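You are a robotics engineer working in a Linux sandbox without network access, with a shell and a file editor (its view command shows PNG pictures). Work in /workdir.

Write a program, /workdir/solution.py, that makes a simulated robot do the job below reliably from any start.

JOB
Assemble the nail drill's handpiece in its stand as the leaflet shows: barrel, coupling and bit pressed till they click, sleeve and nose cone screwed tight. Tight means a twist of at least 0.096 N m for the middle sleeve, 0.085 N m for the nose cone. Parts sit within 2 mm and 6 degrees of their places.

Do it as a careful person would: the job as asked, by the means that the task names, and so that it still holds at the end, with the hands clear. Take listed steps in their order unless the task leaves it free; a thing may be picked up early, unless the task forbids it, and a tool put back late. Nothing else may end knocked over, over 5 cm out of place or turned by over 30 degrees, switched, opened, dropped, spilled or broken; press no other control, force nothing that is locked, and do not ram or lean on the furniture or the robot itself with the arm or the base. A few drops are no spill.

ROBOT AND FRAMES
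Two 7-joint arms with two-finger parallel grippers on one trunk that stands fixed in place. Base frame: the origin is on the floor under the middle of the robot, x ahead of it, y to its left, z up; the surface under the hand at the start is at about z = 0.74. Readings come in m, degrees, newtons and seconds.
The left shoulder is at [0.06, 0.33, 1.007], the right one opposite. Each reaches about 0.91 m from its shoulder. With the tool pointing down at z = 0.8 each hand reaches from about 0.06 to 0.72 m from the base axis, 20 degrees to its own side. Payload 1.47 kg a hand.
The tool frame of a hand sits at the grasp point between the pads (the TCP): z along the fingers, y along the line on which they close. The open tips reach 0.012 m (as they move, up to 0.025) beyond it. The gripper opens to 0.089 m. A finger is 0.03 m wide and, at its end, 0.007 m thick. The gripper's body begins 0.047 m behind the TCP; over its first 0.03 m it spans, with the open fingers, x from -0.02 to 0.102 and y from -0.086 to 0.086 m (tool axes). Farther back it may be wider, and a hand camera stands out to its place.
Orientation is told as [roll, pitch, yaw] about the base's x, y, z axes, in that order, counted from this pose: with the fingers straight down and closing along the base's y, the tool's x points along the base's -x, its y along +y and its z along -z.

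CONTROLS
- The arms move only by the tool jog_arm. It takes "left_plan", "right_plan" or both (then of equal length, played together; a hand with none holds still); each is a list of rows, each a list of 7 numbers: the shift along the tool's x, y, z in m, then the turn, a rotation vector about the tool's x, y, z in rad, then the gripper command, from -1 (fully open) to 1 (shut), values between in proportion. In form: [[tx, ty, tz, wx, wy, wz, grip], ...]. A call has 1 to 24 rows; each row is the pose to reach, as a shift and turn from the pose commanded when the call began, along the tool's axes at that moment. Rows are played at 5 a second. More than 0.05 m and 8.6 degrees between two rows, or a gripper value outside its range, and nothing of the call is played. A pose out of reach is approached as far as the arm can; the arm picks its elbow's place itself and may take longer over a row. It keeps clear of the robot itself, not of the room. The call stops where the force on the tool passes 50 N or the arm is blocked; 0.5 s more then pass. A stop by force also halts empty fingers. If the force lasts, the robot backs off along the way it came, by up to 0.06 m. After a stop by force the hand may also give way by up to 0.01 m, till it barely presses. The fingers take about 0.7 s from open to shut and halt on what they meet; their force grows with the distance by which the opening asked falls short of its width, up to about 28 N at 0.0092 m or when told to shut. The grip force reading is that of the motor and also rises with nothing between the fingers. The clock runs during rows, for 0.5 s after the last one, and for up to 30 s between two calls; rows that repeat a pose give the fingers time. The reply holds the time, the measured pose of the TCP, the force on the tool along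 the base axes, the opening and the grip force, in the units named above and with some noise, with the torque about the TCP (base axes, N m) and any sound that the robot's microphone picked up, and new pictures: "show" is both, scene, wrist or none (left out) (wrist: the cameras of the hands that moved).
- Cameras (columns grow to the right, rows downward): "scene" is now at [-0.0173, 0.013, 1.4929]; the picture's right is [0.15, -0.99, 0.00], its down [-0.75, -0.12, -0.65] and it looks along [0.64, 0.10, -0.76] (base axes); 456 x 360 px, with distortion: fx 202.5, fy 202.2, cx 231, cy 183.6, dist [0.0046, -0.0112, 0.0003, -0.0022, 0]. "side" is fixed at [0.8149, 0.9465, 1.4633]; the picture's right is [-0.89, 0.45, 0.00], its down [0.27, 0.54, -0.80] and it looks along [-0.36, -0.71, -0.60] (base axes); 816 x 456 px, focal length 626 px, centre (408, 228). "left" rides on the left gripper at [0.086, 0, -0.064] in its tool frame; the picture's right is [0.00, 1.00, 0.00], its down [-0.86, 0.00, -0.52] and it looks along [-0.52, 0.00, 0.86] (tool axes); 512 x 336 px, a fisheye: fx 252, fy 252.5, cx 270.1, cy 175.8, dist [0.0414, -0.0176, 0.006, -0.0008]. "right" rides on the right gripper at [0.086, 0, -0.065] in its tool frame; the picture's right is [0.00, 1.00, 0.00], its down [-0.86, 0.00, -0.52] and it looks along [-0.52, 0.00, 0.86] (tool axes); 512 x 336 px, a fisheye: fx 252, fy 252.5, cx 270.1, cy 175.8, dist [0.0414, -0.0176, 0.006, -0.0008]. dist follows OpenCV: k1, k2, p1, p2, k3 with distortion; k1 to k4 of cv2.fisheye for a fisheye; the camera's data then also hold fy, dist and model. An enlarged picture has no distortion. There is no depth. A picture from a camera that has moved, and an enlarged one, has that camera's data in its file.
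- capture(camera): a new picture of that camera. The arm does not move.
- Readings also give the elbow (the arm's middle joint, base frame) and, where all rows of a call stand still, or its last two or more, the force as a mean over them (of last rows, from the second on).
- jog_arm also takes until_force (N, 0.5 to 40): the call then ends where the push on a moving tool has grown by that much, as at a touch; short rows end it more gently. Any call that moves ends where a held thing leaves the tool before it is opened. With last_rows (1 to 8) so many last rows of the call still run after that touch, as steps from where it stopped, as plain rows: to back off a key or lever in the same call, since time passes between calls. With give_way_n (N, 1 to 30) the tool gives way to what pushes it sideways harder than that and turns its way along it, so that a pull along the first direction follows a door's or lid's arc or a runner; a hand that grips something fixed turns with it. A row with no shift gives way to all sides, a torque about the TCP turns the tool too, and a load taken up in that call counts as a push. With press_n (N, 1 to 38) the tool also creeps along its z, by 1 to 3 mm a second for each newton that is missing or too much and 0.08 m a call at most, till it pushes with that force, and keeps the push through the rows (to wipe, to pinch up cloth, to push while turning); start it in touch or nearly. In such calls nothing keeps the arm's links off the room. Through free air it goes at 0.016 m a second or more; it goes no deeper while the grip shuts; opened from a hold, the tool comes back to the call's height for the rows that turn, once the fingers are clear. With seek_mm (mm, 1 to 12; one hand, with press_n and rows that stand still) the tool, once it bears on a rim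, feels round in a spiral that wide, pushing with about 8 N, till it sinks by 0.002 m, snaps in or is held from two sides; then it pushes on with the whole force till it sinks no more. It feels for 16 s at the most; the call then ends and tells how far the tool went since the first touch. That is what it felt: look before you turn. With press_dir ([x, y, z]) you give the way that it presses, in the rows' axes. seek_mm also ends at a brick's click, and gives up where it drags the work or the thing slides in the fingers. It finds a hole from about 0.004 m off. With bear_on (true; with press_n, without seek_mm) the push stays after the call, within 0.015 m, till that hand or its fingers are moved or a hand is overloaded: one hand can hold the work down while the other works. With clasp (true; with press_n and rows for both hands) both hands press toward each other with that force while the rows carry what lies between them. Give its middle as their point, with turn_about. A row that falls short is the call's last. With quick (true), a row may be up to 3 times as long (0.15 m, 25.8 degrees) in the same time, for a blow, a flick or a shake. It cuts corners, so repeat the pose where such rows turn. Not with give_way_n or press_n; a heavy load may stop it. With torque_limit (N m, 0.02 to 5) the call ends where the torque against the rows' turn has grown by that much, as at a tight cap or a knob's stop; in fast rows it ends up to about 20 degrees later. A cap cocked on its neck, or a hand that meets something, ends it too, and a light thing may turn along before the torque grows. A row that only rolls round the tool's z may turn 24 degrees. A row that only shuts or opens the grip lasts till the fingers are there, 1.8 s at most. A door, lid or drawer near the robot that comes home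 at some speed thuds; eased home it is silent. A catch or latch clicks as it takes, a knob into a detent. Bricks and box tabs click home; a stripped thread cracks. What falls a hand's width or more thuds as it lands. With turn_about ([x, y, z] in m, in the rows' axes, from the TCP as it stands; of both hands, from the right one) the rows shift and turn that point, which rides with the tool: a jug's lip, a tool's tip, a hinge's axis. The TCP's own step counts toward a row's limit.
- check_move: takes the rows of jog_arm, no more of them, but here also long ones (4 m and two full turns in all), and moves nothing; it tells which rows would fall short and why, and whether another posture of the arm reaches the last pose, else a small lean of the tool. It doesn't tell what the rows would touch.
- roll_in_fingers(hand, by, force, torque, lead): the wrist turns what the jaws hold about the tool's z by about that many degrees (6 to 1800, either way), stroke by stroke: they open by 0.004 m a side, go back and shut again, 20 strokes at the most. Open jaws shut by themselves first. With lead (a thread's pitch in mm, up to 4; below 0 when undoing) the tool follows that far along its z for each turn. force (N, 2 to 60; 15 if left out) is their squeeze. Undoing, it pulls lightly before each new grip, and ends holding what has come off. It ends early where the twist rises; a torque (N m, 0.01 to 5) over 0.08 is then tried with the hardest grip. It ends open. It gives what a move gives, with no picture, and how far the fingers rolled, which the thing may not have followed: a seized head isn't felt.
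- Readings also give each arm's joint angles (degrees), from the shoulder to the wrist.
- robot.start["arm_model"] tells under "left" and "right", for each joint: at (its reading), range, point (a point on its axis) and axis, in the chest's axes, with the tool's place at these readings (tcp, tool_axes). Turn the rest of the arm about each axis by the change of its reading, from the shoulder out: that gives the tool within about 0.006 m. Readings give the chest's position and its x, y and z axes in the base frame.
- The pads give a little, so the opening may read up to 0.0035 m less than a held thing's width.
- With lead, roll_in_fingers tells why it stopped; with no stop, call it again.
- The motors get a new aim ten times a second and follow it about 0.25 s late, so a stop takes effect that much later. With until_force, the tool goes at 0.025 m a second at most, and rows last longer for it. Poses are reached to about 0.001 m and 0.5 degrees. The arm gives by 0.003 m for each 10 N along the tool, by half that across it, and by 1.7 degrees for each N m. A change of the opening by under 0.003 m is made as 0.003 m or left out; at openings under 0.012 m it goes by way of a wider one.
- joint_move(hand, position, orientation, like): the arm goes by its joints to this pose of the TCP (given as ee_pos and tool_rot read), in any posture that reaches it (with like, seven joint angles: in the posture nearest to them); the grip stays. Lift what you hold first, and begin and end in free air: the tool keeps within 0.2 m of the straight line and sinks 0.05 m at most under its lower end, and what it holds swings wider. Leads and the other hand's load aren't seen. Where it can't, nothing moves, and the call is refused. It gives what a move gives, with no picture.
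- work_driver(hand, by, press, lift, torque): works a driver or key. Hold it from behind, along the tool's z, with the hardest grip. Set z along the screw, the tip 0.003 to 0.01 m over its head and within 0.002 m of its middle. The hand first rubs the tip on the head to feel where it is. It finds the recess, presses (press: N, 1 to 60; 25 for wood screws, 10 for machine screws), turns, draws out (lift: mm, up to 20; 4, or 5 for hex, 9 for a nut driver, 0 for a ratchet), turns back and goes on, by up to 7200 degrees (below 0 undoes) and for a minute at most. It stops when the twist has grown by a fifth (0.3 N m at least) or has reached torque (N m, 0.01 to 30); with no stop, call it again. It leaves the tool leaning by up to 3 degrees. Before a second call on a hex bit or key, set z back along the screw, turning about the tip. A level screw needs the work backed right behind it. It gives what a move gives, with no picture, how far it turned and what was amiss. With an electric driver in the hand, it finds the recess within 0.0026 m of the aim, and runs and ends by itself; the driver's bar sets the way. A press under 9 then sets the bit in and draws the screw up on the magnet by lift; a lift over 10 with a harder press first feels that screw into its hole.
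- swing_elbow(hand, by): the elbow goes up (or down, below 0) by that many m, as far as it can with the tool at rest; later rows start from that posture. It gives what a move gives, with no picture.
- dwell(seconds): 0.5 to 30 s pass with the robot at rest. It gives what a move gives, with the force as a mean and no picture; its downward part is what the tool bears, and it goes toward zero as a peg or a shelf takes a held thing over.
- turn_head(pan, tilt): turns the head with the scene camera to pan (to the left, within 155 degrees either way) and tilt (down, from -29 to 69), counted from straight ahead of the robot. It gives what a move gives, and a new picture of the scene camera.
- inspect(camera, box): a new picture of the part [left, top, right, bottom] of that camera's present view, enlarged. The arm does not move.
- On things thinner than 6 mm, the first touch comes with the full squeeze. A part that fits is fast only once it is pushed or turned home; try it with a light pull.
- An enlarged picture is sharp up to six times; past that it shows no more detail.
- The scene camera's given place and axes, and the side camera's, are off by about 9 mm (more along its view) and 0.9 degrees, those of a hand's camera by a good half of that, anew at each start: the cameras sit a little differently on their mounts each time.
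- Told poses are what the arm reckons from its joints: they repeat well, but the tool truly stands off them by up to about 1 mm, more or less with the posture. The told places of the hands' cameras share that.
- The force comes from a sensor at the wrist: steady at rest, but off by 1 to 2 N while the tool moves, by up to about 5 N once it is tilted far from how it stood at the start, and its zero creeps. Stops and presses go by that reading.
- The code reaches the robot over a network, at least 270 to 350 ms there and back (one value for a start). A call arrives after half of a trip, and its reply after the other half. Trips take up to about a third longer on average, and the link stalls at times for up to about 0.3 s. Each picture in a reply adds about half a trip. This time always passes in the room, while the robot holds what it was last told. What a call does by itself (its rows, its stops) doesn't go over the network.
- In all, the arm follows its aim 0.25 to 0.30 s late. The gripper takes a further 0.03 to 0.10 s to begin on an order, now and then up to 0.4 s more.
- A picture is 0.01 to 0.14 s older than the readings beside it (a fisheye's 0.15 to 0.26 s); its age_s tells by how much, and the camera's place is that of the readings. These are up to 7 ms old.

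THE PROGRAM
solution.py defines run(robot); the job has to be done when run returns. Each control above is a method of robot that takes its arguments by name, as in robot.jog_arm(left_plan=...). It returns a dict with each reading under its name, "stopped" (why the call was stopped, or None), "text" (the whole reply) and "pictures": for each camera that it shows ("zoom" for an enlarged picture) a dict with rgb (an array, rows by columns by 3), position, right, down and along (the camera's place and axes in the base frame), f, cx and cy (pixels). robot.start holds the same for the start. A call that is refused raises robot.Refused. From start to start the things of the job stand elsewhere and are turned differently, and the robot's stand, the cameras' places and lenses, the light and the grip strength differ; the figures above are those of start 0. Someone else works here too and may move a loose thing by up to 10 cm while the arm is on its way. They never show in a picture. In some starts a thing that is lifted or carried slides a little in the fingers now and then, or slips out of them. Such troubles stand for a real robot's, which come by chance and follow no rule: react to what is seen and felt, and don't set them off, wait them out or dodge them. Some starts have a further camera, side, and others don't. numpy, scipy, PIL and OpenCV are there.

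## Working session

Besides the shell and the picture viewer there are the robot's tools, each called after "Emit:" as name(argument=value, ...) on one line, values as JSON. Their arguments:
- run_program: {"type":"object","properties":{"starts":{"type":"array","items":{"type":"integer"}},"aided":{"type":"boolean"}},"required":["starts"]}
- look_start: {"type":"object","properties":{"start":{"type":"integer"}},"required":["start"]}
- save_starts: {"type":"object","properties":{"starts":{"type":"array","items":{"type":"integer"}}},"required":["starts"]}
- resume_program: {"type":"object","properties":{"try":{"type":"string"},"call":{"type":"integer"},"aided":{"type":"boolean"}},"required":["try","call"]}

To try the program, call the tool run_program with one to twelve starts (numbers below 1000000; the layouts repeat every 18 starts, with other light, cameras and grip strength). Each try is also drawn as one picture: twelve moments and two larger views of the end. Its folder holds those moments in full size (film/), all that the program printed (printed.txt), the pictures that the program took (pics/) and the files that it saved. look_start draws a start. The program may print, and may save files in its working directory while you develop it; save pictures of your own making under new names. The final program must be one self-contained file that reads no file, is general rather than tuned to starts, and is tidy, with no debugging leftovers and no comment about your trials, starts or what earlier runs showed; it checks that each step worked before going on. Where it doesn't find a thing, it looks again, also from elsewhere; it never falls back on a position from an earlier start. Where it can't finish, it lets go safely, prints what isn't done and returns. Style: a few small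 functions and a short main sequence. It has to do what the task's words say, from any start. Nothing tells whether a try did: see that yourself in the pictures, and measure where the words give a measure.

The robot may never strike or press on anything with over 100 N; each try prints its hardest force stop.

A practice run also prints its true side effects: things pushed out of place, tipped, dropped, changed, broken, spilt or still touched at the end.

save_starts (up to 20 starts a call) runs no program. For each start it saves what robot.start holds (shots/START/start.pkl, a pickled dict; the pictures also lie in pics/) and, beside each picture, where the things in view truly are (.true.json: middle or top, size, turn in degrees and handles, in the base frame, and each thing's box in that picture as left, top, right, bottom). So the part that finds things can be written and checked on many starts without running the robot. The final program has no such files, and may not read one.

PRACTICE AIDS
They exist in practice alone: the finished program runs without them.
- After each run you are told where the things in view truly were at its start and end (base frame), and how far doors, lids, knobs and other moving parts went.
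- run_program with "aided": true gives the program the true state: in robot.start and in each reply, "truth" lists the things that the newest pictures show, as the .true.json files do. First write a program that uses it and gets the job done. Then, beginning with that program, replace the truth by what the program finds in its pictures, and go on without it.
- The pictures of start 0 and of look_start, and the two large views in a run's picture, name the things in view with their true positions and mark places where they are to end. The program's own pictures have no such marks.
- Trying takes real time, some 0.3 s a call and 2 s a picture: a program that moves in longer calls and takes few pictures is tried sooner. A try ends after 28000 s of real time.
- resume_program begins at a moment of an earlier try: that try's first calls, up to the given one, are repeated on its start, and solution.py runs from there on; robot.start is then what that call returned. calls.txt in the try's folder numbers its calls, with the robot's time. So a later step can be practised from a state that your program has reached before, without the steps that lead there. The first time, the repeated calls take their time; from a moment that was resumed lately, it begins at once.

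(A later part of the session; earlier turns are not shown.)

```bash
cd /workdir && cat dev/80_assembly.py dev/hooks.py dev/main.py
```

```text
# ---------------------------------------------------------------- work at the stack

LEANS = (0, 8, 16)


def upright_at(arm, place):
    """The tool's pose that stands the held part upright on a place, with the least turn."""
    return along(place, UP, (arm.tool @ arm.held)[:3, 0]) @ inverse(arm.held)


def foot_height(arm, bench):
    return (arm.tool @ arm.held - bench.stand)[2, 3]


def watch(arm, bench, part):
    """Points a hand's camera at the top of the stack from its own side and low down, at a wide angle to where it was,
    and so that the other hand hides little of a part that it holds."""
    target, holder = bench.on_axis(bench.top()), arm.other
    offsets = grid(range(-10, 111, 10), (-2, 6, 16))
    directions = np.array([heading(180 - arm.side * azimuth, elevation) for azimuth, elevation in offsets])
    costs = 9 * (directions @ unit((arm.tool @ arm.CAMERA)[:3, 3] - target)) ** 2 + abs(offsets[:, 1] - 6) / 20
    if holder.held is not None:
        hand = hand_solids(holder.tool, holder.opening)
        shown = np.sqrt([1 + len(part.outline(holder.tool @ holder.held, target + 0.22 * way, hand)[0]) for way in directions])
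        costs += 6 * (1 - shown / shown.max())
    aim(arm, bench, target, directions, 0.22, costs + 0.5 * RANDOM.random(len(costs)))


def side_view(arm, bench, part, where):
    """A picture of a part on or over the stack, with the mouth of its host."""
    mouth = bench.fitted[part.host] + part.host.length
    low, high = min(mouth, part.entry) - 0.027, (where - bench.stand)[2, 3] + part.length + 0.01
    view = arm.picture(bench.on_axis((low + high) / 2), high - low)
    return registered(view, bench, part, where, arm.other)


def registered(view, bench, part, where, holder):
    """The view with its camera shifted till the mouth of a part's host shows where it is reckoned to be, as the stack
    may lean a little."""
    host = part.host
    mouth, (right, down, ahead) = bench.on_axis(bench.fitted[host] + host.length), view.camera[:3, :3].T
    blinds = hand_solids(holder.tool, holder.opening) + part.solids(where)
    guides = [other for other in bench.fitted if other is host or other not in (part, STAND, BARREL, MOTOR, COUPLING)]
    points, lines = map(np.concatenate, zip(*(guide.outline(pose(bench.on_axis(bench.fitted[guide])), view.eye, blinds + bench.stack(guide))
                                              for guide in guides)))
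    spreads = [[[*shift * right, 0, 0, 0], [*shift / 2 * down, 0, 0, 0], [0, 0, 0, *ahead * (0.005 if host is STAND else 0.02)]]
               for shift in (2 * MM, 5 * MM)]
    moved, score = max((align(lambda at, _: (apply(at, points), lines @ at[:3, :3].T), pose(), mouth, [view], spread, rounds=18)
                        for spread in spreads), key=last)
    say('    register', host.name, score, (apply(moved, mouth) - mouth) * 1e3, angle(moved[:3, 2], UP), 'from', round(azimuth_of(-ahead)), round(90 - angle(-ahead, UP)))
    if score < 0.16:
        raise Trouble(f"the {host.name} is not where it was")
    view.camera = pose(mouth - apply(moved, mouth)) @ view.camera
    return view


def observe(arm, bench, part):
    """Measures, in two pictures from the other hand, how the held part hangs over its host, and tells by how much that
    differs from what was reckoned. It may have slid between the pads."""
    where, views = arm.tool @ arm.held, []
    NOTE.update(where=where, part=part.name, arm=arm.name, stand=bench.stand)
    for _ in range(2):
        if views or not arm.other.sees(where[:3, 3]):
            watch(arm.other, bench, part)
        views.append(side_view(arm.other, bench, part, where))
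    blinds, (x, y, z) = hand_solids(arm.tool, arm.opening) + bench.stack(), arm.tool[:3, :3].T
    spreads = [[[*slide * x, 0, 0, 0], [*1.5 * MM * y, 0, 0, 0], [*slide * z, 0, 0, 0], [0, 0, 0, *20 * slide * y],
                [0, 0, 0, *0.015 * unit(np.cross(y, where[:3, 2]))]] for slide in (1.2 * MM, 2 * MM, 4 * MM, 4 * MM)]
    results = [align(lambda at, eye: part.outline(at, eye, blinds), where, part.middle(where), views, spread, rounds=18) for spread in spreads]
    seen, score = max(results, key=lambda result: result[1] / (1 + norm(part.middle(result[0] - where)) / part.length))
    say('  held', (seen - where)[:3, 3] * 1e3, 'tilt', angle(seen[:3, 2], UP), 'score', [round(r[1], 2) for r in results], 'off', (seen - bench.stand)[:2, 3] * 1e3)
    DEBUG(views, [(part, seen), (part.host, pose(bench.on_axis(bench.fitted[part.host])))], blinds)
    if score < 0.18:
        return np.inf
    arm.held = inverse(arm.tool) @ seen
    return norm(apply(seen - where, [[0, 0, 0], [0, 0, 0.03]]), axis=1).max()


def line_up(arm, bench, part):
    """Holds the part upright just over the stack: a little short of its axis, as the arm yields outward when it pushes.
    The joints move in steps, so it takes some tries to come close."""
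    for _ in range(3):
        change = observe(arm, bench, part)
        seated = upright_at(arm, bench.on_axis(part.seat + part.slack))
        if hand_room(seated[None], part.width, bench.solids(), seated[:3, 3])[0] < -5 * MM:
            raise Trouble(f"the {part.name} sits too far askew in the fingers")
        arm.jog(upright_at(arm, bench.on_axis(bench.top() + 7 * MM)), pace=0.004)
        if change < 4 * MM:
            break
    else:
        raise Trouble(f"the {part.name} was not made out in the fingers")
    place = bench.on_axis(bench.top()) + 0.3 * MM * unit((arm.chain.points[0] - bench.on_axis(0)) * [1, 1, 0])
    for height in (3.5, 2, 3, 1.5, 2.5, 1.5):
        arm.jog(upright_at(arm, place + height * MM * UP), pace=0.002)
        if norm((arm.tool @ arm.held)[:2, 3] - place[:2]) < 0.35 * MM and height < 3.5:
            break


def lower(arm, bench, part):
    """Lowers the held part till it bears, feels round if that is on a rim, pushes a snug part in far enough to stay,
    and tells whether it has gone in."""
    def sink_to(height, force):
        arm.jog(arm.shifted((height - foot_height(arm, bench)) * UP), pace=0.0014, until_force=force)
        say('  lowered to', (arm.tool @ arm.held - bench.stand)[:3, 3] * 1e3, arm.reading('contact_force')); tell_truth(part)

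    unloaded, clicks, mouth = arm.reading("contact_force")[2], arm.rig.clicks, part.entry + 1.5 * MM * part.snug
    say('  poised', (arm.tool @ arm.held - bench.stand)[:3, 3] * 1e3, arm.reading('contact_force'))
    sink_to(part.seat - 2.5 * MM, 6)
    if part is COUPLING and arm.rig.clicks == clicks and foot_height(arm, bench) < SLACK_COUPLING:
        arm.held = flipped(part, arm.held)
        raise Trouble("the coupling is upside down")
    if foot_height(arm, bench) > part.entry:
        spiral = [arm.shifted(1.4 * MM * min(1, step / 4, (24 - step) / 8) * heading(45 * step)) for step in range(1, 25)]
        arm.jog(*spiral, press_n=max(1, 4 + unloaded), press_dir=(-UP @ arm.tool[:3, :3]).tolist())
        say('  wiggled to', (arm.tool @ arm.held - bench.stand)[:3, 3] * 1e3, arm.reading('contact_force')); tell_truth(part)
    for _ in range(3):
        if part.snug and arm.rig.clicks == clicks and foot_height(arm, bench) < mouth:
            sink_to(part.seat - 7 * MM, 12)
        for _ in range(4):
            push = arm.reading("contact_force")[2] - unloaded
            if push > 1.5:
                arm.jog(arm.shifted(0.45 * MM * push * UP))
        if part is BEARING:  # the fingers hide it in its seat
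            break
        if abs(foot_height(arm, bench) - part.entry) < 3 * MM:
            observe(arm, bench, part)
            say('  checked', foot_height(arm, bench) * 1e3); tell_truth(part)
        if not part.entry < foot_height(arm, bench) < mouth:
            break
    return foot_height(arm, bench) < mouth


def insert(arm, bench, part):
    """Brings the held part over the stack, puts it into its host and lets go; tells whether it clicked."""
    TAG[0] = 'insert ' + part.name
    drop, clicks = bench.drop(part), arm.rig.clicks
    goals = docks_at(bench.on_axis(part.seat + drop)) @ inverse(arm.held)
    seated = pose(-drop * UP) @ goals
    cramped = hand_room(pose(part.slack * UP) @ seated, part.width, bench.solids(), bench.on_axis(0.1)) < -MM
    far = arm.chain.postures(seated, bench.solids())[1] == np.inf
    arm.reach(goals, bench.solids() + [bench.layer(drop)], sprawl(arm, goals) + 9 * cramped + 9 * far, room=MM)
    for _ in range(5):
        line_up(arm, bench, part)
        if lower(arm, bench, part):
            break
        arm.jog(arm.shifted((bench.top() + 8 * MM - foot_height(arm, bench)) * UP), pace=0.005)
    else:
        raise Trouble(f"the {part.name} does not go in")
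    bench.fitted[part] = max(part.seat, foot_height(arm, bench))
    let_go(arm, part)
    return arm.rig.clicks > clicks


def measure(arm, bench, part):
    """Finds from the side how far a part that was put on the stack stands over its seat."""
    TAG[0] = 'measure ' + part.name
    for attempt in range(3):
        if attempt or not arm.sees(bench.on_axis(bench.top())):
            watch(arm, bench, part)
        view = side_view(arm, bench, part, pose(bench.on_axis(bench.fitted[part])))
        blinds = hand_solids(arm.other.tool, arm.other.opening) + bench.stack(without=part)
        where, score = max((fit(part, pose(bench.on_axis(height)), [view], 0.0006, 1.5, 0.002, blinds, rounds=18)
                            for height in (part.seat, part.seat + 4 * MM, bench.fitted[part])), key=last)
        say('  measured', (where - bench.stand)[:3, 3] * 1e3, 'tilt', angle(where[:3, 2], UP), score); tell_truth(part, STAND)
        DEBUG([view], [(part, where), (part.host, pose(bench.on_axis(bench.fitted[part.host])))], blinds)
        height = (where - bench.stand)[2, 3]
        if score * max(0.7, part.likeness(where, [view], blinds)) > 0.2 and height > part.seat - 3 * MM:
            bench.fitted[part] = height
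            return height - part.seat
    bench.lose(part, bench.on_axis(0))
    raise Trouble(f"the {part.name} is not on the stack")


def off_centre(bench, part, where, views):
    """How far views from above show a part's foot to be from the axis of its host, if they show the host."""
    halfway = pose((where - bench.stand)[:3, 3] * [0.5, 0.5, 0] + bench.on_axis(part.host.seat))
    host, score = fit(part.host, halfway, views, 0.0015, 1, 0.0005, bench.stack(without=part.host), rounds=18)
    say('  off centre', apply(inverse(host), where[:3, 3])[:2] * 1e3, score)
    return norm(apply(inverse(host), where[:3, 3])[:2]) * (score > 0.25)


def tips_at(place, azimuth, lean, opening):
    """The tool's pose with the fingertips at a place, pointing down or leaning toward the robot to reach farther."""
    return pose(place) @ turn([0, 1, 0], -lean) @ pose(axes=TOOL_DOWN) @ turn(UP, azimuth) @ pose([0, 0, -fingertip(opening)])


def straighten(arm, bench, part, azimuths):
    """Pinches a part that leans on the stack from several sides in turn."""
    opening = part.width + 0.02
    for azimuth in azimuths:
        arm.jog(tips_at(bench.on_axis(bench.fitted[part] + 3 * MM), azimuth, 0, part.width), opening=opening, pace=0.005, until_force=6)
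        arm.jog(opening=0, hold=1)
        arm.jog(opening=opening, hold=1)
    arm.jog(arm.shifted((part.length + 0.03) * UP), pace=0.012)


def over_stack(rig, bench, part, opening):
    """Brings the hand that reaches best over the topmost part. Gives its arm, the middle of the part, and the tool's azimuth."""
    TAG[0] = 'over ' + part.name
    where, options = pose(bench.on_axis(bench.fitted[part])), grid(range(0, 360, 30), LEANS)
    goals = np.array([tips_at(bench.on_axis(bench.top() + 0.03), *option, opening) for option in options])
    arm = min(rig.arms, key=lambda each: (each.chain.postures(goals, bench.solids())[1] + options[:, 1] / 2).min())
    park(arm.other, bench)
    best = arm.reach(goals, bench.solids(), options[:, 1] / 2, room=0.01)
    arm.jog(opening=max(opening, 0.03))
    goal, views, blinds = goals[best], [], bench.stack(without=part)
    quarter = -90 * np.sign(arm.joints[6] * arm.chain.forward(arm.joints[None])[2][0, 6] @ goal[:3, 2])
    for spin in (quarter, 0):
        arm.jog(goal @ turn(UP, spin))
        views.append(arm.picture(part.middle(where), part.length + 0.04))
        views[-1].ignored = views[-1].cover(hand_solids(arm.tool, arm.opening), MM)
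    seen, score = max((fit(part, start, views, 0.0015, 8 * (start is not where), 0.001, blinds, rounds=18)
                       for start in cocked(part, where)), key=last)
    say('  over', arm.name, (seen - where)[:3, 3] * 1e3, angle(seen[:3, 2], UP), score, np.degrees(arm.joints[6]), options[best]); DEBUG(views, [(part, seen)], blinds)
    if score < 0.17:
        raise Trouble(f"the {part.name} was not made out from above")
    if angle(seen[:3, 2], UP) > 10 or (part.snug and off_centre(bench, part, seen, views) > 2.2 * MM):
        if part is COUPLING:  # pulling it off would lift the motor out
            straighten(arm, bench, part, [options[best, 0], options[best, 0] + quarter])
        else:
            del bench.fitted[part]
            bench.loose[part] = seen
        raise Trouble(f"the {part.name} sits askew")
    arm.jog(opening=opening)
    return arm, part.middle(seen), options[best, 0]


def press(rig, bench, part, again):
    """Pushes a part down with a fingertip, harder and harder, till it clicks. The arm yields sideways under the load:
    that is made up for on the way down and undone on the way up, so as not to drag the stack. Gives the arm and
    whether the part has clicked or, if it is not one that clicks, was felt to be home."""
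    arm, middle, azimuth = over_stack(rig, bench, part, 0.0)
    goals = np.array([tips_at(middle + part.length / 2 * UP, azimuth, lean, 0.0) for lean in LEANS])
    reached = arm.chain.solve(pose(5 * MM * UP) @ goals, np.array([arm.joints] * len(goals)))[1]
    goal = goals[reached.argmax()] @ pose([0, 3.5 * MM if part is BIT else 0, 0])
    home = (goal[:3, 3] - middle + bench.on_axis(part.seat + part.length / 2))[2]
    clicks, unloaded, most = rig.clicks, arm.reading("contact_force")[2], 43 if part.clicks or again else 35 if part.snug else 18
    arm.jog(pose(5 * MM * UP) @ goal, pace=0.008)
    pushes, aside = [0.0], np.zeros(3)
    while rig.clicks == clicks and pushes[-1] < most and arm.tool[2, 3] > home - 4 * MM and len(pushes) < 24:
        back = np.clip((goal - arm.tool)[:3, 3], -1.5 * MM, 1.5 * MM) * [1, 1, 0]
        stopped = arm.jog(arm.shifted(back - np.clip((most - pushes[-1]) / 4, 1, 3.5) * MM * UP), pace=0.002)["stopped"]
        pushes.append(arm.reading("contact_force")[2] - unloaded)
        aside += back * (pushes[-1] > 2)
        say('    press', (arm.tool - goal)[:3, 3] * 1e3, arm.reading("contact_force"), (arm.tool[2, 3] - home) * 1e3)
        if stopped:
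            break
    done = rig.clicks > clicks if part.clicks else arm.tool[2, 3] - home < (2 if again else 1) * MM
    release = pushes[-1] * (0.8 * MM * UP - aside / max(1, *pushes))
    arm.jog(arm.shifted(release), arm.shifted(release + 0.025 * UP), pace=0.006)
    say('    released', release * 1e3, (arm.tool - goal)[:3, 3] * 1e3)
    return arm, done


def screw(rig, bench, part, again):
    """Turns a part down its thread till the twist is well over what it needs, drawing a stack that leans upright;
    gives the arm and whether it got there."""
    opening = part.width + 9 * MM
    arm, middle, azimuth = over_stack(rig, bench, part, opening)
    height = max(part.grip[0] + 1.5 * MM, part.grip[1] - 0.016) - part.length / 2
    goal = tips_at(middle + np.r_[0.6 * (bench.stand[:3, 3] - middle)[:2], height], azimuth, 0, opening)
    arm.jog(pose(0.012 * UP) @ goal, goal, pace=0.004, until_force=6)
    if again:
        rig.call("roll_in_fingers", hand=arm.name, by=-360, force=40, lead=-PITCH)
    for _ in range(3):
        stopped = rig.call("roll_in_fingers", hand=arm.name, by=900, force=20, torque=1.35 * part.tight, lead=PITCH)["stopped"]
        say('    rolled', (arm.tool - goal)[:3, 3] * 1e3, arm.reading('contact_force'))
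        if stopped:
            break
    arm.jog(opening=opening)
    arm.jog(arm.shifted((bench.top() - bench.fitted[part] + 0.02) * UP), pace=0.012)
    return arm, "torque" in (stopped or "")


def assemble(rig, bench, part):
    """Puts a part in its place and makes it fast, going over a step again where it did not work."""
    free, fast, efforts = not (part.snug or part.tight), False, 0
    for attempt in range(10):
        try:
            free_hands(rig, bench, part)
            if attempt % 3 == 2:
                calibrate(rig, bench)
            if part in bench.fitted and efforts >= 3:
                loosen(nearer(rig, bench.on_axis(0)), bench, part)
            if part not in bench.fitted:
                arm = fetch(rig, bench, part)
                fast, efforts = insert(arm, bench, part), 0
                if measure(arm.other, bench, part) < TOLERANCE and (fast or free):
                    return True
            efforts += 1
            arm, done = (screw if part.tight else press)(rig, bench, part, again=efforts > 1)
            fast = done or (fast and part.clicks)
            if measure(arm, bench, part) < TOLERANCE and fast:
                return True
            raise Trouble(f"the {part.name} is not home")
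        except Trouble as trouble:
            print(f"Trouble: {trouble}.")
            say('TROUBLE', trouble); tell_truth(part)
    with contextlib.suppress(Trouble):
        free_hands(rig, bench, part)
    return False


def prepare(rig, bench):
    """Finds the stand and the parts; tells whether the stand was found."""
    for _ in range(3):
        try:
            get_bearings(rig, bench)
            search(rig, bench, LEAFLET_ORDER)
            checkpoint('searched', rig, bench)
            return True
        except Trouble as trouble:
            print(f"Trouble: {trouble}.")
            say('TROUBLE', trouble)
    return False


def run(robot):
    rig, bench, undone = Rig(robot), Bench(), list(LEAFLET_ORDER)
    if prepare(rig, bench):
        while undone and assemble(rig, bench, undone[0]):
            bench.fitted[undone[0]] = undone[0].seat
            checkpoint('done ' + undone[0].name, rig, bench)
            undone.pop(0)
    for arm in rig.arms:
        with contextlib.suppress(Trouble):
            park(arm, bench)
    print("Not fitted: " + ", ".join(part.name for part in undone) if undone else "The handpiece is assembled.")

import pickle, time, traceback
_out = open('out.txt', 'w') if 'NOLOG' not in globals() else None
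LOG = []
TRUTH = {}
T0 = time.time()
def say(*a):
    print('%4d' % (time.time() - T0), ' '.join(str(np.round(x, 4).tolist()) if isinstance(x, (np.ndarray, float)) else str(x) for x in a), file=_out, flush=True)
def note_truth(r):
    for t in r.get('truth') or []:
        TRUTH[t['name']] = t
_call = Rig.call
NCALL = [0]
TAG = ['']
NOTE = {}
def call(self, control, **a):
    try:
        r = _call(self, control, **a)
    except Trouble as e:
        say('  !refused', str(e)[:40]); raise
    NCALL[0] += 1
    if r.get('time', 0) > 3200: raise SystemError('time cap')
    note_truth(r)
    extra = [l for l in r['text'].split('\n') if not l.startswith(('left_', 'right_', 'chest', 'head', 'time', 'left joints', 'right joints', 'stops so far', 'hardest press'))]
    if control not in ('inspect', 'capture', 'turn_head', 'check_move') and (extra or r['stopped']):
        say('  #%d' % NCALL[0], control, ' | '.join(extra)[:500])
    if control == 'inspect':
        shot = dict(r['pictures']['zoom']); shot['png'] = cv2.imencode('.png', shot.pop('rgb'))[1]
        arm = getattr(self, a['camera'], None)
        LOG.append(dict(note=dict(NOTE), tag=TAG[0], n=NCALL[0], cam=a['camera'], box=a['box'], shot=shot, mount=None if arm is None else arm.mount_error, white=None if arm is None else arm.white,
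                        tools={x.name: x.tool for x in self.arms}, widths={x.name: x.opening for x in self.arms}, truth=dict(TRUTH)))
    return r
Rig.call = call
JOGS = []
_jog = Arm.jog
def jog(self, *goals, **k):
    before = self.tool
    r = _jog(self, *goals, **k)
    if goals: JOGS.append((self.name, NCALL[0], TAG[0], before, goals[-1], self.tool, k, r['stopped'], self.reading('contact_force'), self.joints))
    return r
Arm.jog = jog
def save_log():
    pickle.dump(JOGS, open('jogs.pkl', 'wb'))
    pickle.dump(LOG, open('log.pkl', 'wb'))
SIZES = {'handpiece stand': 'stand', 'drill motor': 'motor', 'ball bearing': 'bearing', 'chuck spindle': 'spindle', 'lock ring': 'ring', 'handpiece barrel': 'barrel',
         'shaft coupling': 'coupling', 'middle sleeve': 'sleeve', 'nose cone': 'cone', 'carbide barrel bit': 'bit'}
import io, base64, zlib
def _rebuild(name, state):
    o = globals()[name].__new__(globals()[name]); vars(o).update(state); return o
class _P(pickle.Pickler):
    def persistent_id(s, o):
        if isinstance(o, Part): return 'part:' + o.name
        if isinstance(o, Arm): return 'arm:' + o.name
        if o is Bench or o is Solid or o is View: return 'class:' + o.__name__
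def checkpoint(label, rig, bench, **extra):
    start = {k: v for k, v in START[0].items() if k not in ('pictures', 'truth')}
    start.update({k: v for k, v in rig.readings.items() if k not in ('pictures', 'truth')})
    start['pictures'] = {k: {**v, 'rgb': np.zeros(v['rgb'].shape, np.uint8)} for k, v in START[0]['pictures'].items()}
    arms = {a.name: {k: v for k, v in vars(a).items() if k not in ('rig', 'other', 'chain', 'lens')} for a in rig.arms}
    f = io.BytesIO(); pickle.dump((start, NCALL[0], dict(TRUTH)), f); _P(f).dump((bench, arms, extra))
    open('cp_%03d_%s.txt' % (NCALL[0], label.replace(' ', '_')), 'w').write(base64.b64encode(zlib.compress(f.getvalue())).decode())
    say('== checkpoint', NCALL[0], label, 't', rig.readings['time'])
START = [None]
def restore(robot):
    f = io.BytesIO(zlib.decompress(base64.b64decode(STATE))); start, NCALL[0], truth = pickle.load(f); TRUTH.update(truth)
    START[0] = start
    class Old: pass
    old = Old(); old.start = start
    rig = Rig(old); rig.robot = robot; rig.readings.update(robot.start if robot else {})
    class U(pickle.Unpickler):
        def persistent_load(s, i):
            kind, name = i.split(':')
            if kind == 'class': return globals()[name]
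            return getattr(rig, name) if kind == 'arm' else {**{p.name: p for p in LEAFLET_ORDER + [STAND]}, 'sleeve': SLEEVE}[name]
        def find_class(s, module, name):
            return globals()[name] if name in ('Bench', 'Solid', 'View') else super().find_class(module, name)
    bench, arms, extra = U(f).load(); vars(bench).setdefault("shunned", [])
    for a in rig.arms: vars(a).update(arms[a.name])
    return rig, bench, extra
def _reduce_class(cls):
    return cls
LONG = {'handpiece barrel': BARREL, 'drill motor': MOTOR, 'shaft coupling': COUPLING, 'middle sleeve': SLEEVE, 'ball bearing': BEARING,
        'chuck spindle': SPINDLE, 'lock ring': RING, 'nose cone': CONE, 'carbide barrel bit': BIT, 'handpiece stand': STAND}
def true_place(part):
    return np.array(TRUTH[{v: k for k, v in LONG.items()}[part]]['centre'])
def tell_truth(*parts):
    for n, p in LONG.items():
        if p in parts and n in TRUTH: t = TRUTH[n]; say('   truth', p.name, t['centre'], 'yaw', t.get('yaw'), 'tilt', t.get('tilt'), t.get('foot_top_z'))
def DEBUG(views, items, blinds=()):
    ims = []
    for v in views:
        im = v.rgb.astype(np.uint8)
        for k, (p, w) in enumerate(items):
            pts = p.outline(w, v.eye, list(blinds) + [s for q, u in items if q is not p for s in q.solids(u)])[0]
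            for u in v.pixels(pts) if len(pts) else []:
                if 0 <= u[0] < im.shape[1] - 1 and 0 <= u[1] < im.shape[0] - 1: im[int(round(u[1])), int(round(u[0]))] = [(0, 255, 0), (255, 255, 0)][k > 0]
        ims.append(im)
    cv2.imwrite('d_%03d_%s.jpg' % (NCALL[0], TAG[0].replace(' ', '_')), np.hstack(ims)[..., ::-1], [cv2.IMWRITE_JPEG_QUALITY, 92, cv2.IMWRITE_JPEG_SAMPLING_FACTOR, cv2.IMWRITE_JPEG_SAMPLING_FACTOR_444])

def tell_found(score, part, where, tried):
    alt = max([f[0] for f in tried if f[1] is not part] + [0]); flip = max([f[0] for f in tried if f[1] is part and f[2][:3, 2] @ where[:3, 2] < 0] + [0])
    name = {v: k for k, v in LONG.items()}[part]
    err = 'err %.1f tilt %d/%d' % (norm(part.middle(where) - TRUTH[name]['centre']) * 1e3, angle(where[:3, 2], UP), TRUTH[name]['tilt']) if name in TRUTH else ''
    say('    #%d found %s %.2f alt %.2f flip %.2f' % (NCALL[0], part.name, score, alt, flip), err, part.middle(where).round(3), where[:3, 2].round(2))

_run = run
def run(robot):
    START[0] = robot.start; note_truth(robot.start)
    try:
        _run(robot)
    except Exception:
        say(traceback.format_exc())
    save_log()
```

```bash
cd /workdir && cat dev/off.py dev/v.sh; cat /tmp/regr.py /tmp/ev.py /tmp/mkall.py
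```

```text
import sys,glob,pickle,time,os
os.environ["OMP_NUM_THREADS"]=os.environ["OPENBLAS_NUM_THREADS"]="1"
NOLOG=1
def say(*a): print(*[np.round(x,4).tolist() if isinstance(x,(np.ndarray,float)) else x for x in a])
for _f in sorted(glob.glob('/workdir/dev/[1-8][0-9]_*.py')): exec(compile(open(_f).read(),_f,'exec'))
np.set_printoptions(precision=4,suppress=True,linewidth=200)
def rundir(run):
    r,_,st=str(run).partition('.')
    return glob.glob(f'/workdir/runs/{int(r):03d}_start{st or "*"}')[0]
def load(run):
    d=rundir(run)
    L=pickle.load(open(d+'/log.pkl','rb'))
    for e in L:
        if 'png' in e.get('shot',{}): e['shot']['rgb']=cv2.imdecode(e['shot']['png'],1)
    return L
def view_of(e,mount=None):
    if e['cam']=='scene': return View(e['shot'])
    T=e['tools'][e['cam']]; m=e['mount'] if mount is None else mount
    v=View(e['shot'],T@m@inverse(T)); v.tool=T
    if e.get('white') is not None: v.white=e['white']
    return v
def draw(v,items,scale=1,crop=None,col=(0,255,0)):
    im=cv2.resize(v.rgb.astype(np.uint8),None,fx=scale,fy=scale,interpolation=cv2.INTER_CUBIC).copy()
    for pts in items:
        if len(pts)==0: continue
        for u in (v.pixels(pts)+0.5)*scale-0.5:
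            if 0<=u[0]<im.shape[1]-1 and 0<=u[1]<im.shape[0]-1: im[int(round(u[1])),int(round(u[0]))]=col
    return im
def sheet(ims,cols,path='/tmp/a.png'):
    h=max(i.shape[0] for i in ims);w=max(i.shape[1] for i in ims)
    S=np.zeros((h*((len(ims)+cols-1)//cols),w*cols,3),np.uint8)
    for k,i in enumerate(ims): S[k//cols*h:k//cols*h+i.shape[0],k%cols*w:k%cols*w+i.shape[1]]=i
    cv2.imwrite(path,S[...,::-1])
def circle_map(pairs,rs,zs,half=None):
    "pairs: (view, where)"
    out=0
    for v,W in pairs:
        loc=apply(inverse(W),v.eye); f=np.arctan2(loc[1],loc[0])
        a=f+(np.linspace(-1.45,1.45,40) if half else np.linspace(0,2*np.pi,72,endpoint=False))
        Z,R,A=np.meshgrid(zs,rs,a,indexing='ij')
        P=np.stack([R*np.cos(A),R*np.sin(A),Z],-1).reshape(len(zs),-1,3); Q=np.stack([R*np.cos(A+1e-3),R*np.sin(A+1e-3),Z],-1).reshape(len(zs),-1,3)
        u=v.pixels(apply(W,P)); d=unit(v.pixels(apply(W,Q))-u+1e-12)
        E=sample(v.edges(0),u); s=E[...,0]*(d[...,1]**2-d[...,0]**2)-2*E[...,1]*d[...,0]*d[...,1]
        out=out+s.reshape(len(zs),len(rs),-1).mean(2)
    return out/len(pairs)
def peaks(M,rs,zs,n=14,thr=0.1):
    D=cv2.dilate(M.astype(np.float32),np.ones((7,7))); i,j=np.where((M.astype(np.float32)>=D)&(M>thr)); o=np.argsort(-M[i,j])[:n]
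    return sorted([(round(float(rs[j[k]])*1e3,2),round(float(zs[i[k]])*1e3,2),round(float(M[i[k],j[k]]),2)) for k in o],key=lambda t:t[1])
def score(S,W,v,count=700,blur=0):
    P,D=S.outline(W,v.eye,count=count)
    return (Match(v,P,D,W[:3,3]).sums(np.zeros((1,6)))[0],len(P)) if len(P) else (0,0)
def refine_profile(make,params,pairs,fixed=(),iters=4,steps=(0.8,0.4,0.2,0.1),shift=0.0008,tilt=0.5):
    "make(params)->section"
    params=dict(params)
    def total(p):
        S=Shape(*make(**p)); r=np.array([score(S,W,v) for v,W in pairs]); return r[:,0].sum()/r[:,1].sum()
    for it in range(iters):
        S=Shape(*make(**params)); pairs[:]=[(v,fit(S,W,[v],shift,tilt,rounds=18,tries=500)[0]) for v,W in pairs]
        best=total(params)
        for k in params:
            if k in fixed: continue
            for st in steps[min(it,len(steps)-2):]:
                for sg in (1,-1):
                    p=dict(params); p[k]=round(p[k]+sg*st,3); s=total(p)
                    if s>best: best,params=s,p; break
    print(round(best,3),make(**params))
    return params
def state(run,call):
    global STATE
    d=rundir(run)
    STATE=open(glob.glob(f'{d}/cp_{call if isinstance(call,str) else "%03d_"%call}*')[0]).read()
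    return restore(None)
_say=say
exec(compile(open('/workdir/dev/hooks.py').read(),'hooks','exec'))
say=_say

def bench_of(L):
    b=Bench(); ok=read_scene(view_of(L[0]),b); assert ok
    return b

def saved_bench(n):
    b=Bench(); b.table,b.stand,b.board,b.leaflet,c=pickle.load(open(f'/tmp/b{n}.pkl','rb')); b.clutter=[Solid(w,*h) for w,h in c]; return b
def whites(L,b):
    W={}
    for e in L:
        if e['tag']=='calib': W.setdefault(e['cam'],[]).append(unit(np.median(view_of(e).colours(apply(b.stand,rings([(0.035,0.015),(0.045,0.015)],40))),0))*3**.5)
    W={k:np.median(v,0) for k,v in W.items()}
    for e in L: e['white']=W.get(e['cam'])
    return W
#!/bin/bash
# v.sh run.start from to [extra-exclude]
D=runs/$(printf %03d ${1%.*})_start${1#*.}
sed -n "/$2/,/${3:-XXXX}/p" $D/out.txt | grep -v "\(jog_arm\|joint_move\) stops so far: [0-9]*,\? the hardest at [0-9]* N$\|calib\|survey\|register\|    press\|truth stand\|  plan \|changed by as much\|hardest press of base, trunk or arm so far: [0-9]* N\( | stops so far: [0-9]*\)\?$\|ZZZ${4:+\|$4}" | sed -E 's/([0-9]\.[0-9]{3})[0-9]+/\1/g; s/([0-9]{2}\.[0-9])[0-9]+/\1/g; s/, / /g; s/^ *[0-9]+ +//' | cut -c1-${W:-120}
exec(open('/tmp/ev.py').read())
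def say(*a): print(*a,flush=True)
half=int(sys.argv[1]); kinds=sys.argv[2].split(',')
C2=[(i,c) for i,c in enumerate(C) if any(k in (c['true'][0] if c['true'] else 'none') for k in kinds) and not (c['run']=='29.70' and c['n']>360)][half::2]
for i,c in C2:
    bench,views=setup(c); place=c['place']

    found=[g for p in LEAFLET_ORDER if p not in bench.fitted for g in guesses(bench,p,views[0],place)]
    s,p,w=max(found+holder_guesses(bench,views[:1],place),key=weight); print(i,c['run'],c['n'],'|',c['true'] and c['true'][0],'known'*bool(c['true'] and LONG[c['true'][0]] in bench.loose),'| first',p.name,round(s,2),end=' ')
    if len(views)>1: tell_found(*confirmed(bench,found+holder_guesses(bench,views,place),views),confirmed.tried)
    else: print(flush=True)
exec(open('/workdir/dev/off.py').read())
byname={p.name:p for p in LEAFLET_ORDER}; byname['sleeve']=SLEEVE
C=pickle.load(open('/tmp/all.pkl','rb'))
_B={}
def setup(c):
    if c['run'] not in _B: _B[c['run']]=state(c['run'],'*searched')[1]
    bench=_B[c['run']]; e=c['es'][0]
    bench.loose={byname[n]:w for n,w in e['note']['loose'].items()}
    TRUTH.clear(); TRUTH.update(c['es'][-1]['truth'])
    bench.fitted={STAND:0,**{p:p.seat for n,p in LONG.items() if p is not STAND and n in TRUTH and norm((np.array(TRUTH[n]['centre'])-bench.on_axis(0))[:2])<0.008}}
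    views=[]
    for x in c['es']:
        x=dict(x); x['shot']=dict(x['shot']); x['shot']['rgb']=cv2.imdecode(x['shot']['png'],1)
        v=view_of(x); mask(v,bench); views.append(v)
    return bench,views
def mask(v,bench):
    known=[s for s in bench.things()[1:] if s not in bench.clutter and max(s.half)>5*MM]
    v.ignored=v.cover(known,MM)|(cloth(v,MM*v.focal/0.2)>0)
def true_pose(c,views):
    part=LONG[c['true'][0]]; t=c['true'][1]; ctr=np.array(t['centre'])
    keep=[v.ignored for v in views]
    for v in views: v.ignored=np.zeros_like(v.ignored); v.blurred={}
    axes=[heading(a,90-t['tilt']) for a in (range(0,360,20) if 5<t['tilt']<175 else [0,1])]
    w,s=max((fit(part,along(ctr-a*part.length/2,a),views,0.001,6,rounds=12) for a in axes),key=last)
    w,s=fit(part,w,views,0.0005,1,rounds=18)
    for v,k in zip(views,keep): v.ignored=k; v.blurred={}
    return w,s
exec(open('/workdir/dev/off.py').read())
byname={p.name:p for p in LEAFLET_ORDER}; byname['sleeve']=SLEEVE
C=[]
for f in sorted(glob.glob('/workdir/runs/0*/log.pkl')):
    d=os.path.dirname(f); r=int(d.split('/')[-1][:3]); st=d.split('start')[1]; run=f'{r}.{st}'
    if r<18 or not glob.glob(d+'/cp_*searched*'): continue
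    L=pickle.load(open(f,'rb'))
    for k,e in enumerate(L[:-1]):
        if e['tag']=='examine' and 'place' in e['note']:
            two=L[k+1]['tag']=='second'
            place=e['note']['place']; T=(L[k+1] if two else e)['truth']
            near=[(norm((np.array(t['centre'])-place)[:2]),n) for n,t in T.items() if n in LONG and LONG[n] is not STAND and t['centre'][2]<0.82 and norm((np.array(t['centre'])-place)[:2])<0.02+LONG[n].length/2*(t['tilt']>45)]
            C.append(dict(run=run,n=e['n'],es=[e]+[L[k+1]]*two,place=place,true=(min(near)[1],T[min(near)[1]]) if near else None))
pickle.dump(C,open('/tmp/all.pkl','wb'))
import collections
print(len(C),collections.Counter((c['true'][0] if c['true'] else None,len(c['es'])) for c in C))
```

```bash
cd /workdir && grep -n "found\|examine\|TROUBLE\|last look\|held\|lowered\|measured\|survey" runs/031_start81/out.txt | cut -c1-170 | sed -n 20,110p
```

```text
34: 583   examine left [0.6138, 0.3475, 0.7579] motor 0.6694
35: 606     #100 found motor 0.50 alt 0.13 flip 0.41 err 0.8 tilt 0/0 [0.613, 0.349, 0.775] [0.0, 0.01, 1.0]
36: 648   examine left [0.6957, 0.1976, 0.7579] spindle 0.3884
37: 678     #106 found spindle 0.16 alt 0.19 flip 0.14 err 374.1 tilt 103/0 [0.697, 0.208, 0.758] [-0.07, -0.97, -0.24]
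38: 684   survey [0.4955, 0.3321, 0.7489] [0.17, 0.16, 0.14, 0.14]
39: 735   examine right [0.6496, -0.0964, 0.7639] bearing 0.4086
40: 754     #117 found bearing 0.39 alt 0.10 flip 0.32 err 0.7 tilt 1/0 [0.65, -0.098, 0.76] [0.01, -0.02, 1.0]
41: 788   examine right [0.5655, -0.1972, 0.7639] bit 0.5694
42: 807     #123 found bit 0.45 alt 0.08 flip 0.07 err 0.6 tilt 2/3 [0.564, -0.199, 0.768] [-0.04, 0.01, 1.0]
47: 831   last look 0.54 [0.9703, -0.2052, -0.2263] 0.3448
53: 924   held [-0.4014, 0.4889, -0.2081] tilt 0.4137 score [0.44, 0.44, 0.44, 0.44] off [-0.7048, 0.7964]
56: 971   lowered to [0.2868, 0.2744, 32.1114] [-0.5, 0.1, 0.2]
59: 982   lowered to [0.7995, 0.7072, 24.6512] [0.2, -0.4, 0.9]
62: 995   measured [0.7139, -0.3425, 24.9901] tilt 1.0515 0.4402
77:1070   measured [0.0273, -0.1603, 15.0869] tilt 0.5811 0.5008
84:1090   last look 0.6707 [-0.1094, 0.1481, -0.6913] 0.5287
88:1103 TROUBLE a part slipped out of the fingers
90:1116   examine left [0.6138, 0.3495, 0.7549] motor 0.6683
91:1129     #199 found motor 0.49 alt 0.12 flip 0.40 err 0.6 tilt 0/0 [0.613, 0.349, 0.774] [-0.0, 0.01, 1.0]
95:1144   last look 0.6202 [0.309, 0.0916, -0.766] 0.4578
99:1159 TROUBLE a part slipped out of the fingers
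112:1273   examine left [0.6128, 0.3493, 0.7549] motor 0.4177
113:1288     #247 found motor 0.27 alt 0.09 flip 0.19 err 17.8 tilt 102/78 [0.627, 0.308, 0.752] [-0.43, 0.88, -0.22]
117:1303   last look 0.296 [1.7812, -6.1998, 0.2087] 2.0241
123:1366   held [0.3488, -3.2892, -5.2749] tilt 1.5092 score [0.23, 0.33, 0.33, 0.33] off [-0.2137, -3.5079]
126:1392   held [0.6547, 0.1222, 0.0928] tilt 0.3685 score [0.35, 0.35, 0.35, 0.35] off [0.9681, -0.8415]
129:1441   lowered to [-0.0958, -0.3461, 33.7528] [0.4, 0.1, 2.0]
132:1452   measured [-0.2814, -0.0915, 28.3106] tilt 2.4792 0.37
139:1481   last look 0.6465 [-0.1041, -0.3286, -0.9102] 0.4748
144:1511 TROUBLE a part slipped out of the fingers
146:1523   examine left [0.5516, 0.0802, 0.7639] spindle 0.1458
147:1535   survey [0.5516, 0.0802, 0.7639] [0.4, 0.37, 0.35, 0.32, 0.31, 0.29, 0.27, 0.22]
148:1546   examine left [0.5107, 0.004, 0.7579] nose cone 0.1836
149:1561     #312 found nose cone 0.00 alt 0.16 flip 0.06 err 190.8 tilt 96/0 [0.535, 0.013, 0.77] [-0.04, -0.99, -0.11]
150:1571   examine left [0.5618, 0.126, 0.7579] coupling 0.6192
151:1584     #318 found coupling 0.57 alt 0.20 flip 0.44 err 1.4 tilt 89/90 [0.562, 0.139, 0.754] [-0.1, 1.0, 0.0]
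157:1605   last look 0.728 [0.2491, -0.0475, -1.2551] 1.0651
162:1663   examine left [0.4387, 0.0013, 0.7549] coupling 0.637
163:1678     #339 found coupling 0.31 alt 0.12 flip 0.28 err 1.6 tilt 91/90 [0.439, 0.002, 0.745] [-1.0, -0.0, -0.02]
167:1707   last look 0.6097 [-0.3262, -0.6126, -1.1804] 1.512
173:1780   held [0.4766, -1.5622, -3.2071] tilt 0.9056 score [0.41, 0.41, 0.41, 0.41] off [0.183, -1.3413]
176:1806   lowered to [0.7406, -0.4508, 92.9252] [-0.1, -0.7, 0.6]
179:1820   lowered to [0.7579, -0.5169, 92.847] [-0.1, -1.1, 1.1]
183:1858   held [-1.3257, -1.3144, 0.4133] tilt 1.0567 score [0.32, 0.32, 0.32, 0.32] off [-0.5678, -1.8312]
187:1871   lowered to [0.0229, -1.0422, 93.0007] [0.2, -1.2, 2.3]
191:1911   held [-0.5081, 0.3197, 0.242] tilt 2.1233 score [0.34, 0.34, 0.34, 0.34] off [-1.3599, -1.1544]
195:1923   lowered to [-0.8871, -0.1118, 93.3803] [0.0, -0.6, 0.9]
199:1975   held [0.0786, -0.6551, 1.0272] tilt 2.1658 score [0.33, 0.33, 0.33, 0.33] off [-0.8085, -0.7669]
203:1986   measured [-0.3768, 0.4078, 87.3542] tilt 0.2616 0.5813
225:2114   measured [-0.6946, -0.4964, 93.047] tilt 1.013 0.5125
228:2114 TROUBLE the coupling is not home
258:2347   #490 jog_arm stopped in row 1 (left hand): the arm was blocked; the commanded pose is now the measured one
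262:2364   measured [-0.1114, -0.3351, 92.9525] tilt 2.6079 0.5874
265:2364 TROUBLE the coupling is not home
285:2469   #522 jog_arm stopped in row 1 (left hand): the arm was blocked; the commanded pose is now the measured one
289:2482   measured [0.7084, -1.3295, 92.8831] tilt 2.0686 0.5429
292:2482 TROUBLE the coupling is not home
298:2523   last look 0.5262 [1.4409, 1.5142, -0.8543] 1.1668
304:2601   held [-0.7249, -0.1195, -2.7256] tilt 0.7453 score [0.4, 0.4, 0.4, 0.4] off [-1.2569, 0.5327]
307:2626   lowered to [0.3119, 0.0988, 94.2273] [0.0, 0.3, 1.1]
312:2660   lowered to [2.1979, -1.8562, 93.8335] [-0.4, 1.1, 1.9]
316:2719   held [-0.5628, 1.0213, 0.6436] tilt 1.5027 score [0.42, 0.42, 0.42, 0.42] off [1.6351, -0.8349]
320:2732   lowered to [1.8853, -1.0068, 94.3754] [0.3, 0.1, 1.6]
324:2784   held [-0.219, -0.0353, 0.2044] tilt 2.2788 score [0.46, 0.46, 0.44, 0.46] off [1.6663, -1.0421]
329:2819   held [1.2549, -0.3606, -0.4709] tilt 2.8352 score [0.39, 0.39, 0.39, 0.39] off [2.237, -0.5173]
332:2843   lowered to [0.4613, -0.0274, 93.5759] [0.1, 0.7, 1.0]
337:2883   lowered to [1.4212, 0.3299, 93.5049] [0.0, 0.5, 1.4]
341:2932   held [-1.0396, -0.0008, 1.0705] tilt 1.5266 score [0.46, 0.46, 0.46, 0.46] off [0.3816, 0.3291]
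346:2961   held [-0.9981, -0.7825, -0.4567] tilt 2.5841 score [0.38, 0.38, 0.38, 0.38] off [-0.9582, 0.4888]
349:2987   lowered to [0.8465, -0.3975, 93.7594] [-0.1, 0.7, 0.9]
354:3024   lowered to [2.1439, -1.6969, 93.3057] [-0.2, 0.8, 1.7]
358:3076   held [-1.0069, 0.6838, 1.0935] tilt 0.4192 score [0.38, 0.38, 0.39, 0.39] off [1.137, -1.0132]
362:3088   lowered to [2.2249, -1.2231, 94.726] [0.2, -0.1, 1.6]
366:3134   held [-1.1734, 0.2662, -2.1613] tilt 2.6626 score [0.33, 0.35, 0.35, 0.35] off [1.0516, -0.957]
370:3143   measured [1.1387, 1.9245, 94.152] tilt 2.1891 0.6021
391:3241   #658 jog_arm stopped in row 1 (left hand): the arm was blocked; the commanded pose is now the measured one
395:3253   measured [2.0745, -1.6171, 92.9384] tilt 3.4144 0.5936
398:3253 TROUBLE the coupling is not home
413:3398 TROUBLE the coupling sits askew
433:3492   #740 jog_arm stopped in row 1 (left hand): the arm was blocked; the commanded pose is now the measured one
437:3503   measured [0.1582, -0.8299, 86.8884] tilt 0.5328 0.5704
440:3503 TROUBLE the coupling is not home
446:3538   last look 0.5259 [1.6119, 0.8816, -1.1176] 0.9722
452:3604   held [-0.7968, 0.2711, -2.5887] tilt 1.0157 score [0.42, 0.42, 0.42, 0.42] off [-1.9875, 0.1964]
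455:3625   lowered to [-0.0354, -0.2355, 93.7] [0.1, 0.3, 0.9]
460:3660   lowered to [1.2903, -0.8834, 93.9191] [0.5, -0.1, 1.1]
464:3707   held [-1.0313, 1.2666, 0.6491] tilt 1.1697 score [0.39, 0.39, 0.39, 0.39] off [0.259, 0.3832]
469:3739   held [-0.0249, -0.6784, -1.0972] tilt 4.3815 score [0.37, 0.37, 0.38, 0.38] off [-0.266, 0.0048]
472:3757   lowered to [0.0264, -0.2804, 93.4695] [0.3, 0.3, 1.2]
477:3794   lowered to [0.8118, -0.889, 93.1103] [0.2, -0.4, 1.6]
481:3852   held [-0.2957, 0.7784, 1.3625] tilt 0.9769 score [0.4, 0.4, 0.4, 0.4] off [0.5161, -0.1105]
```

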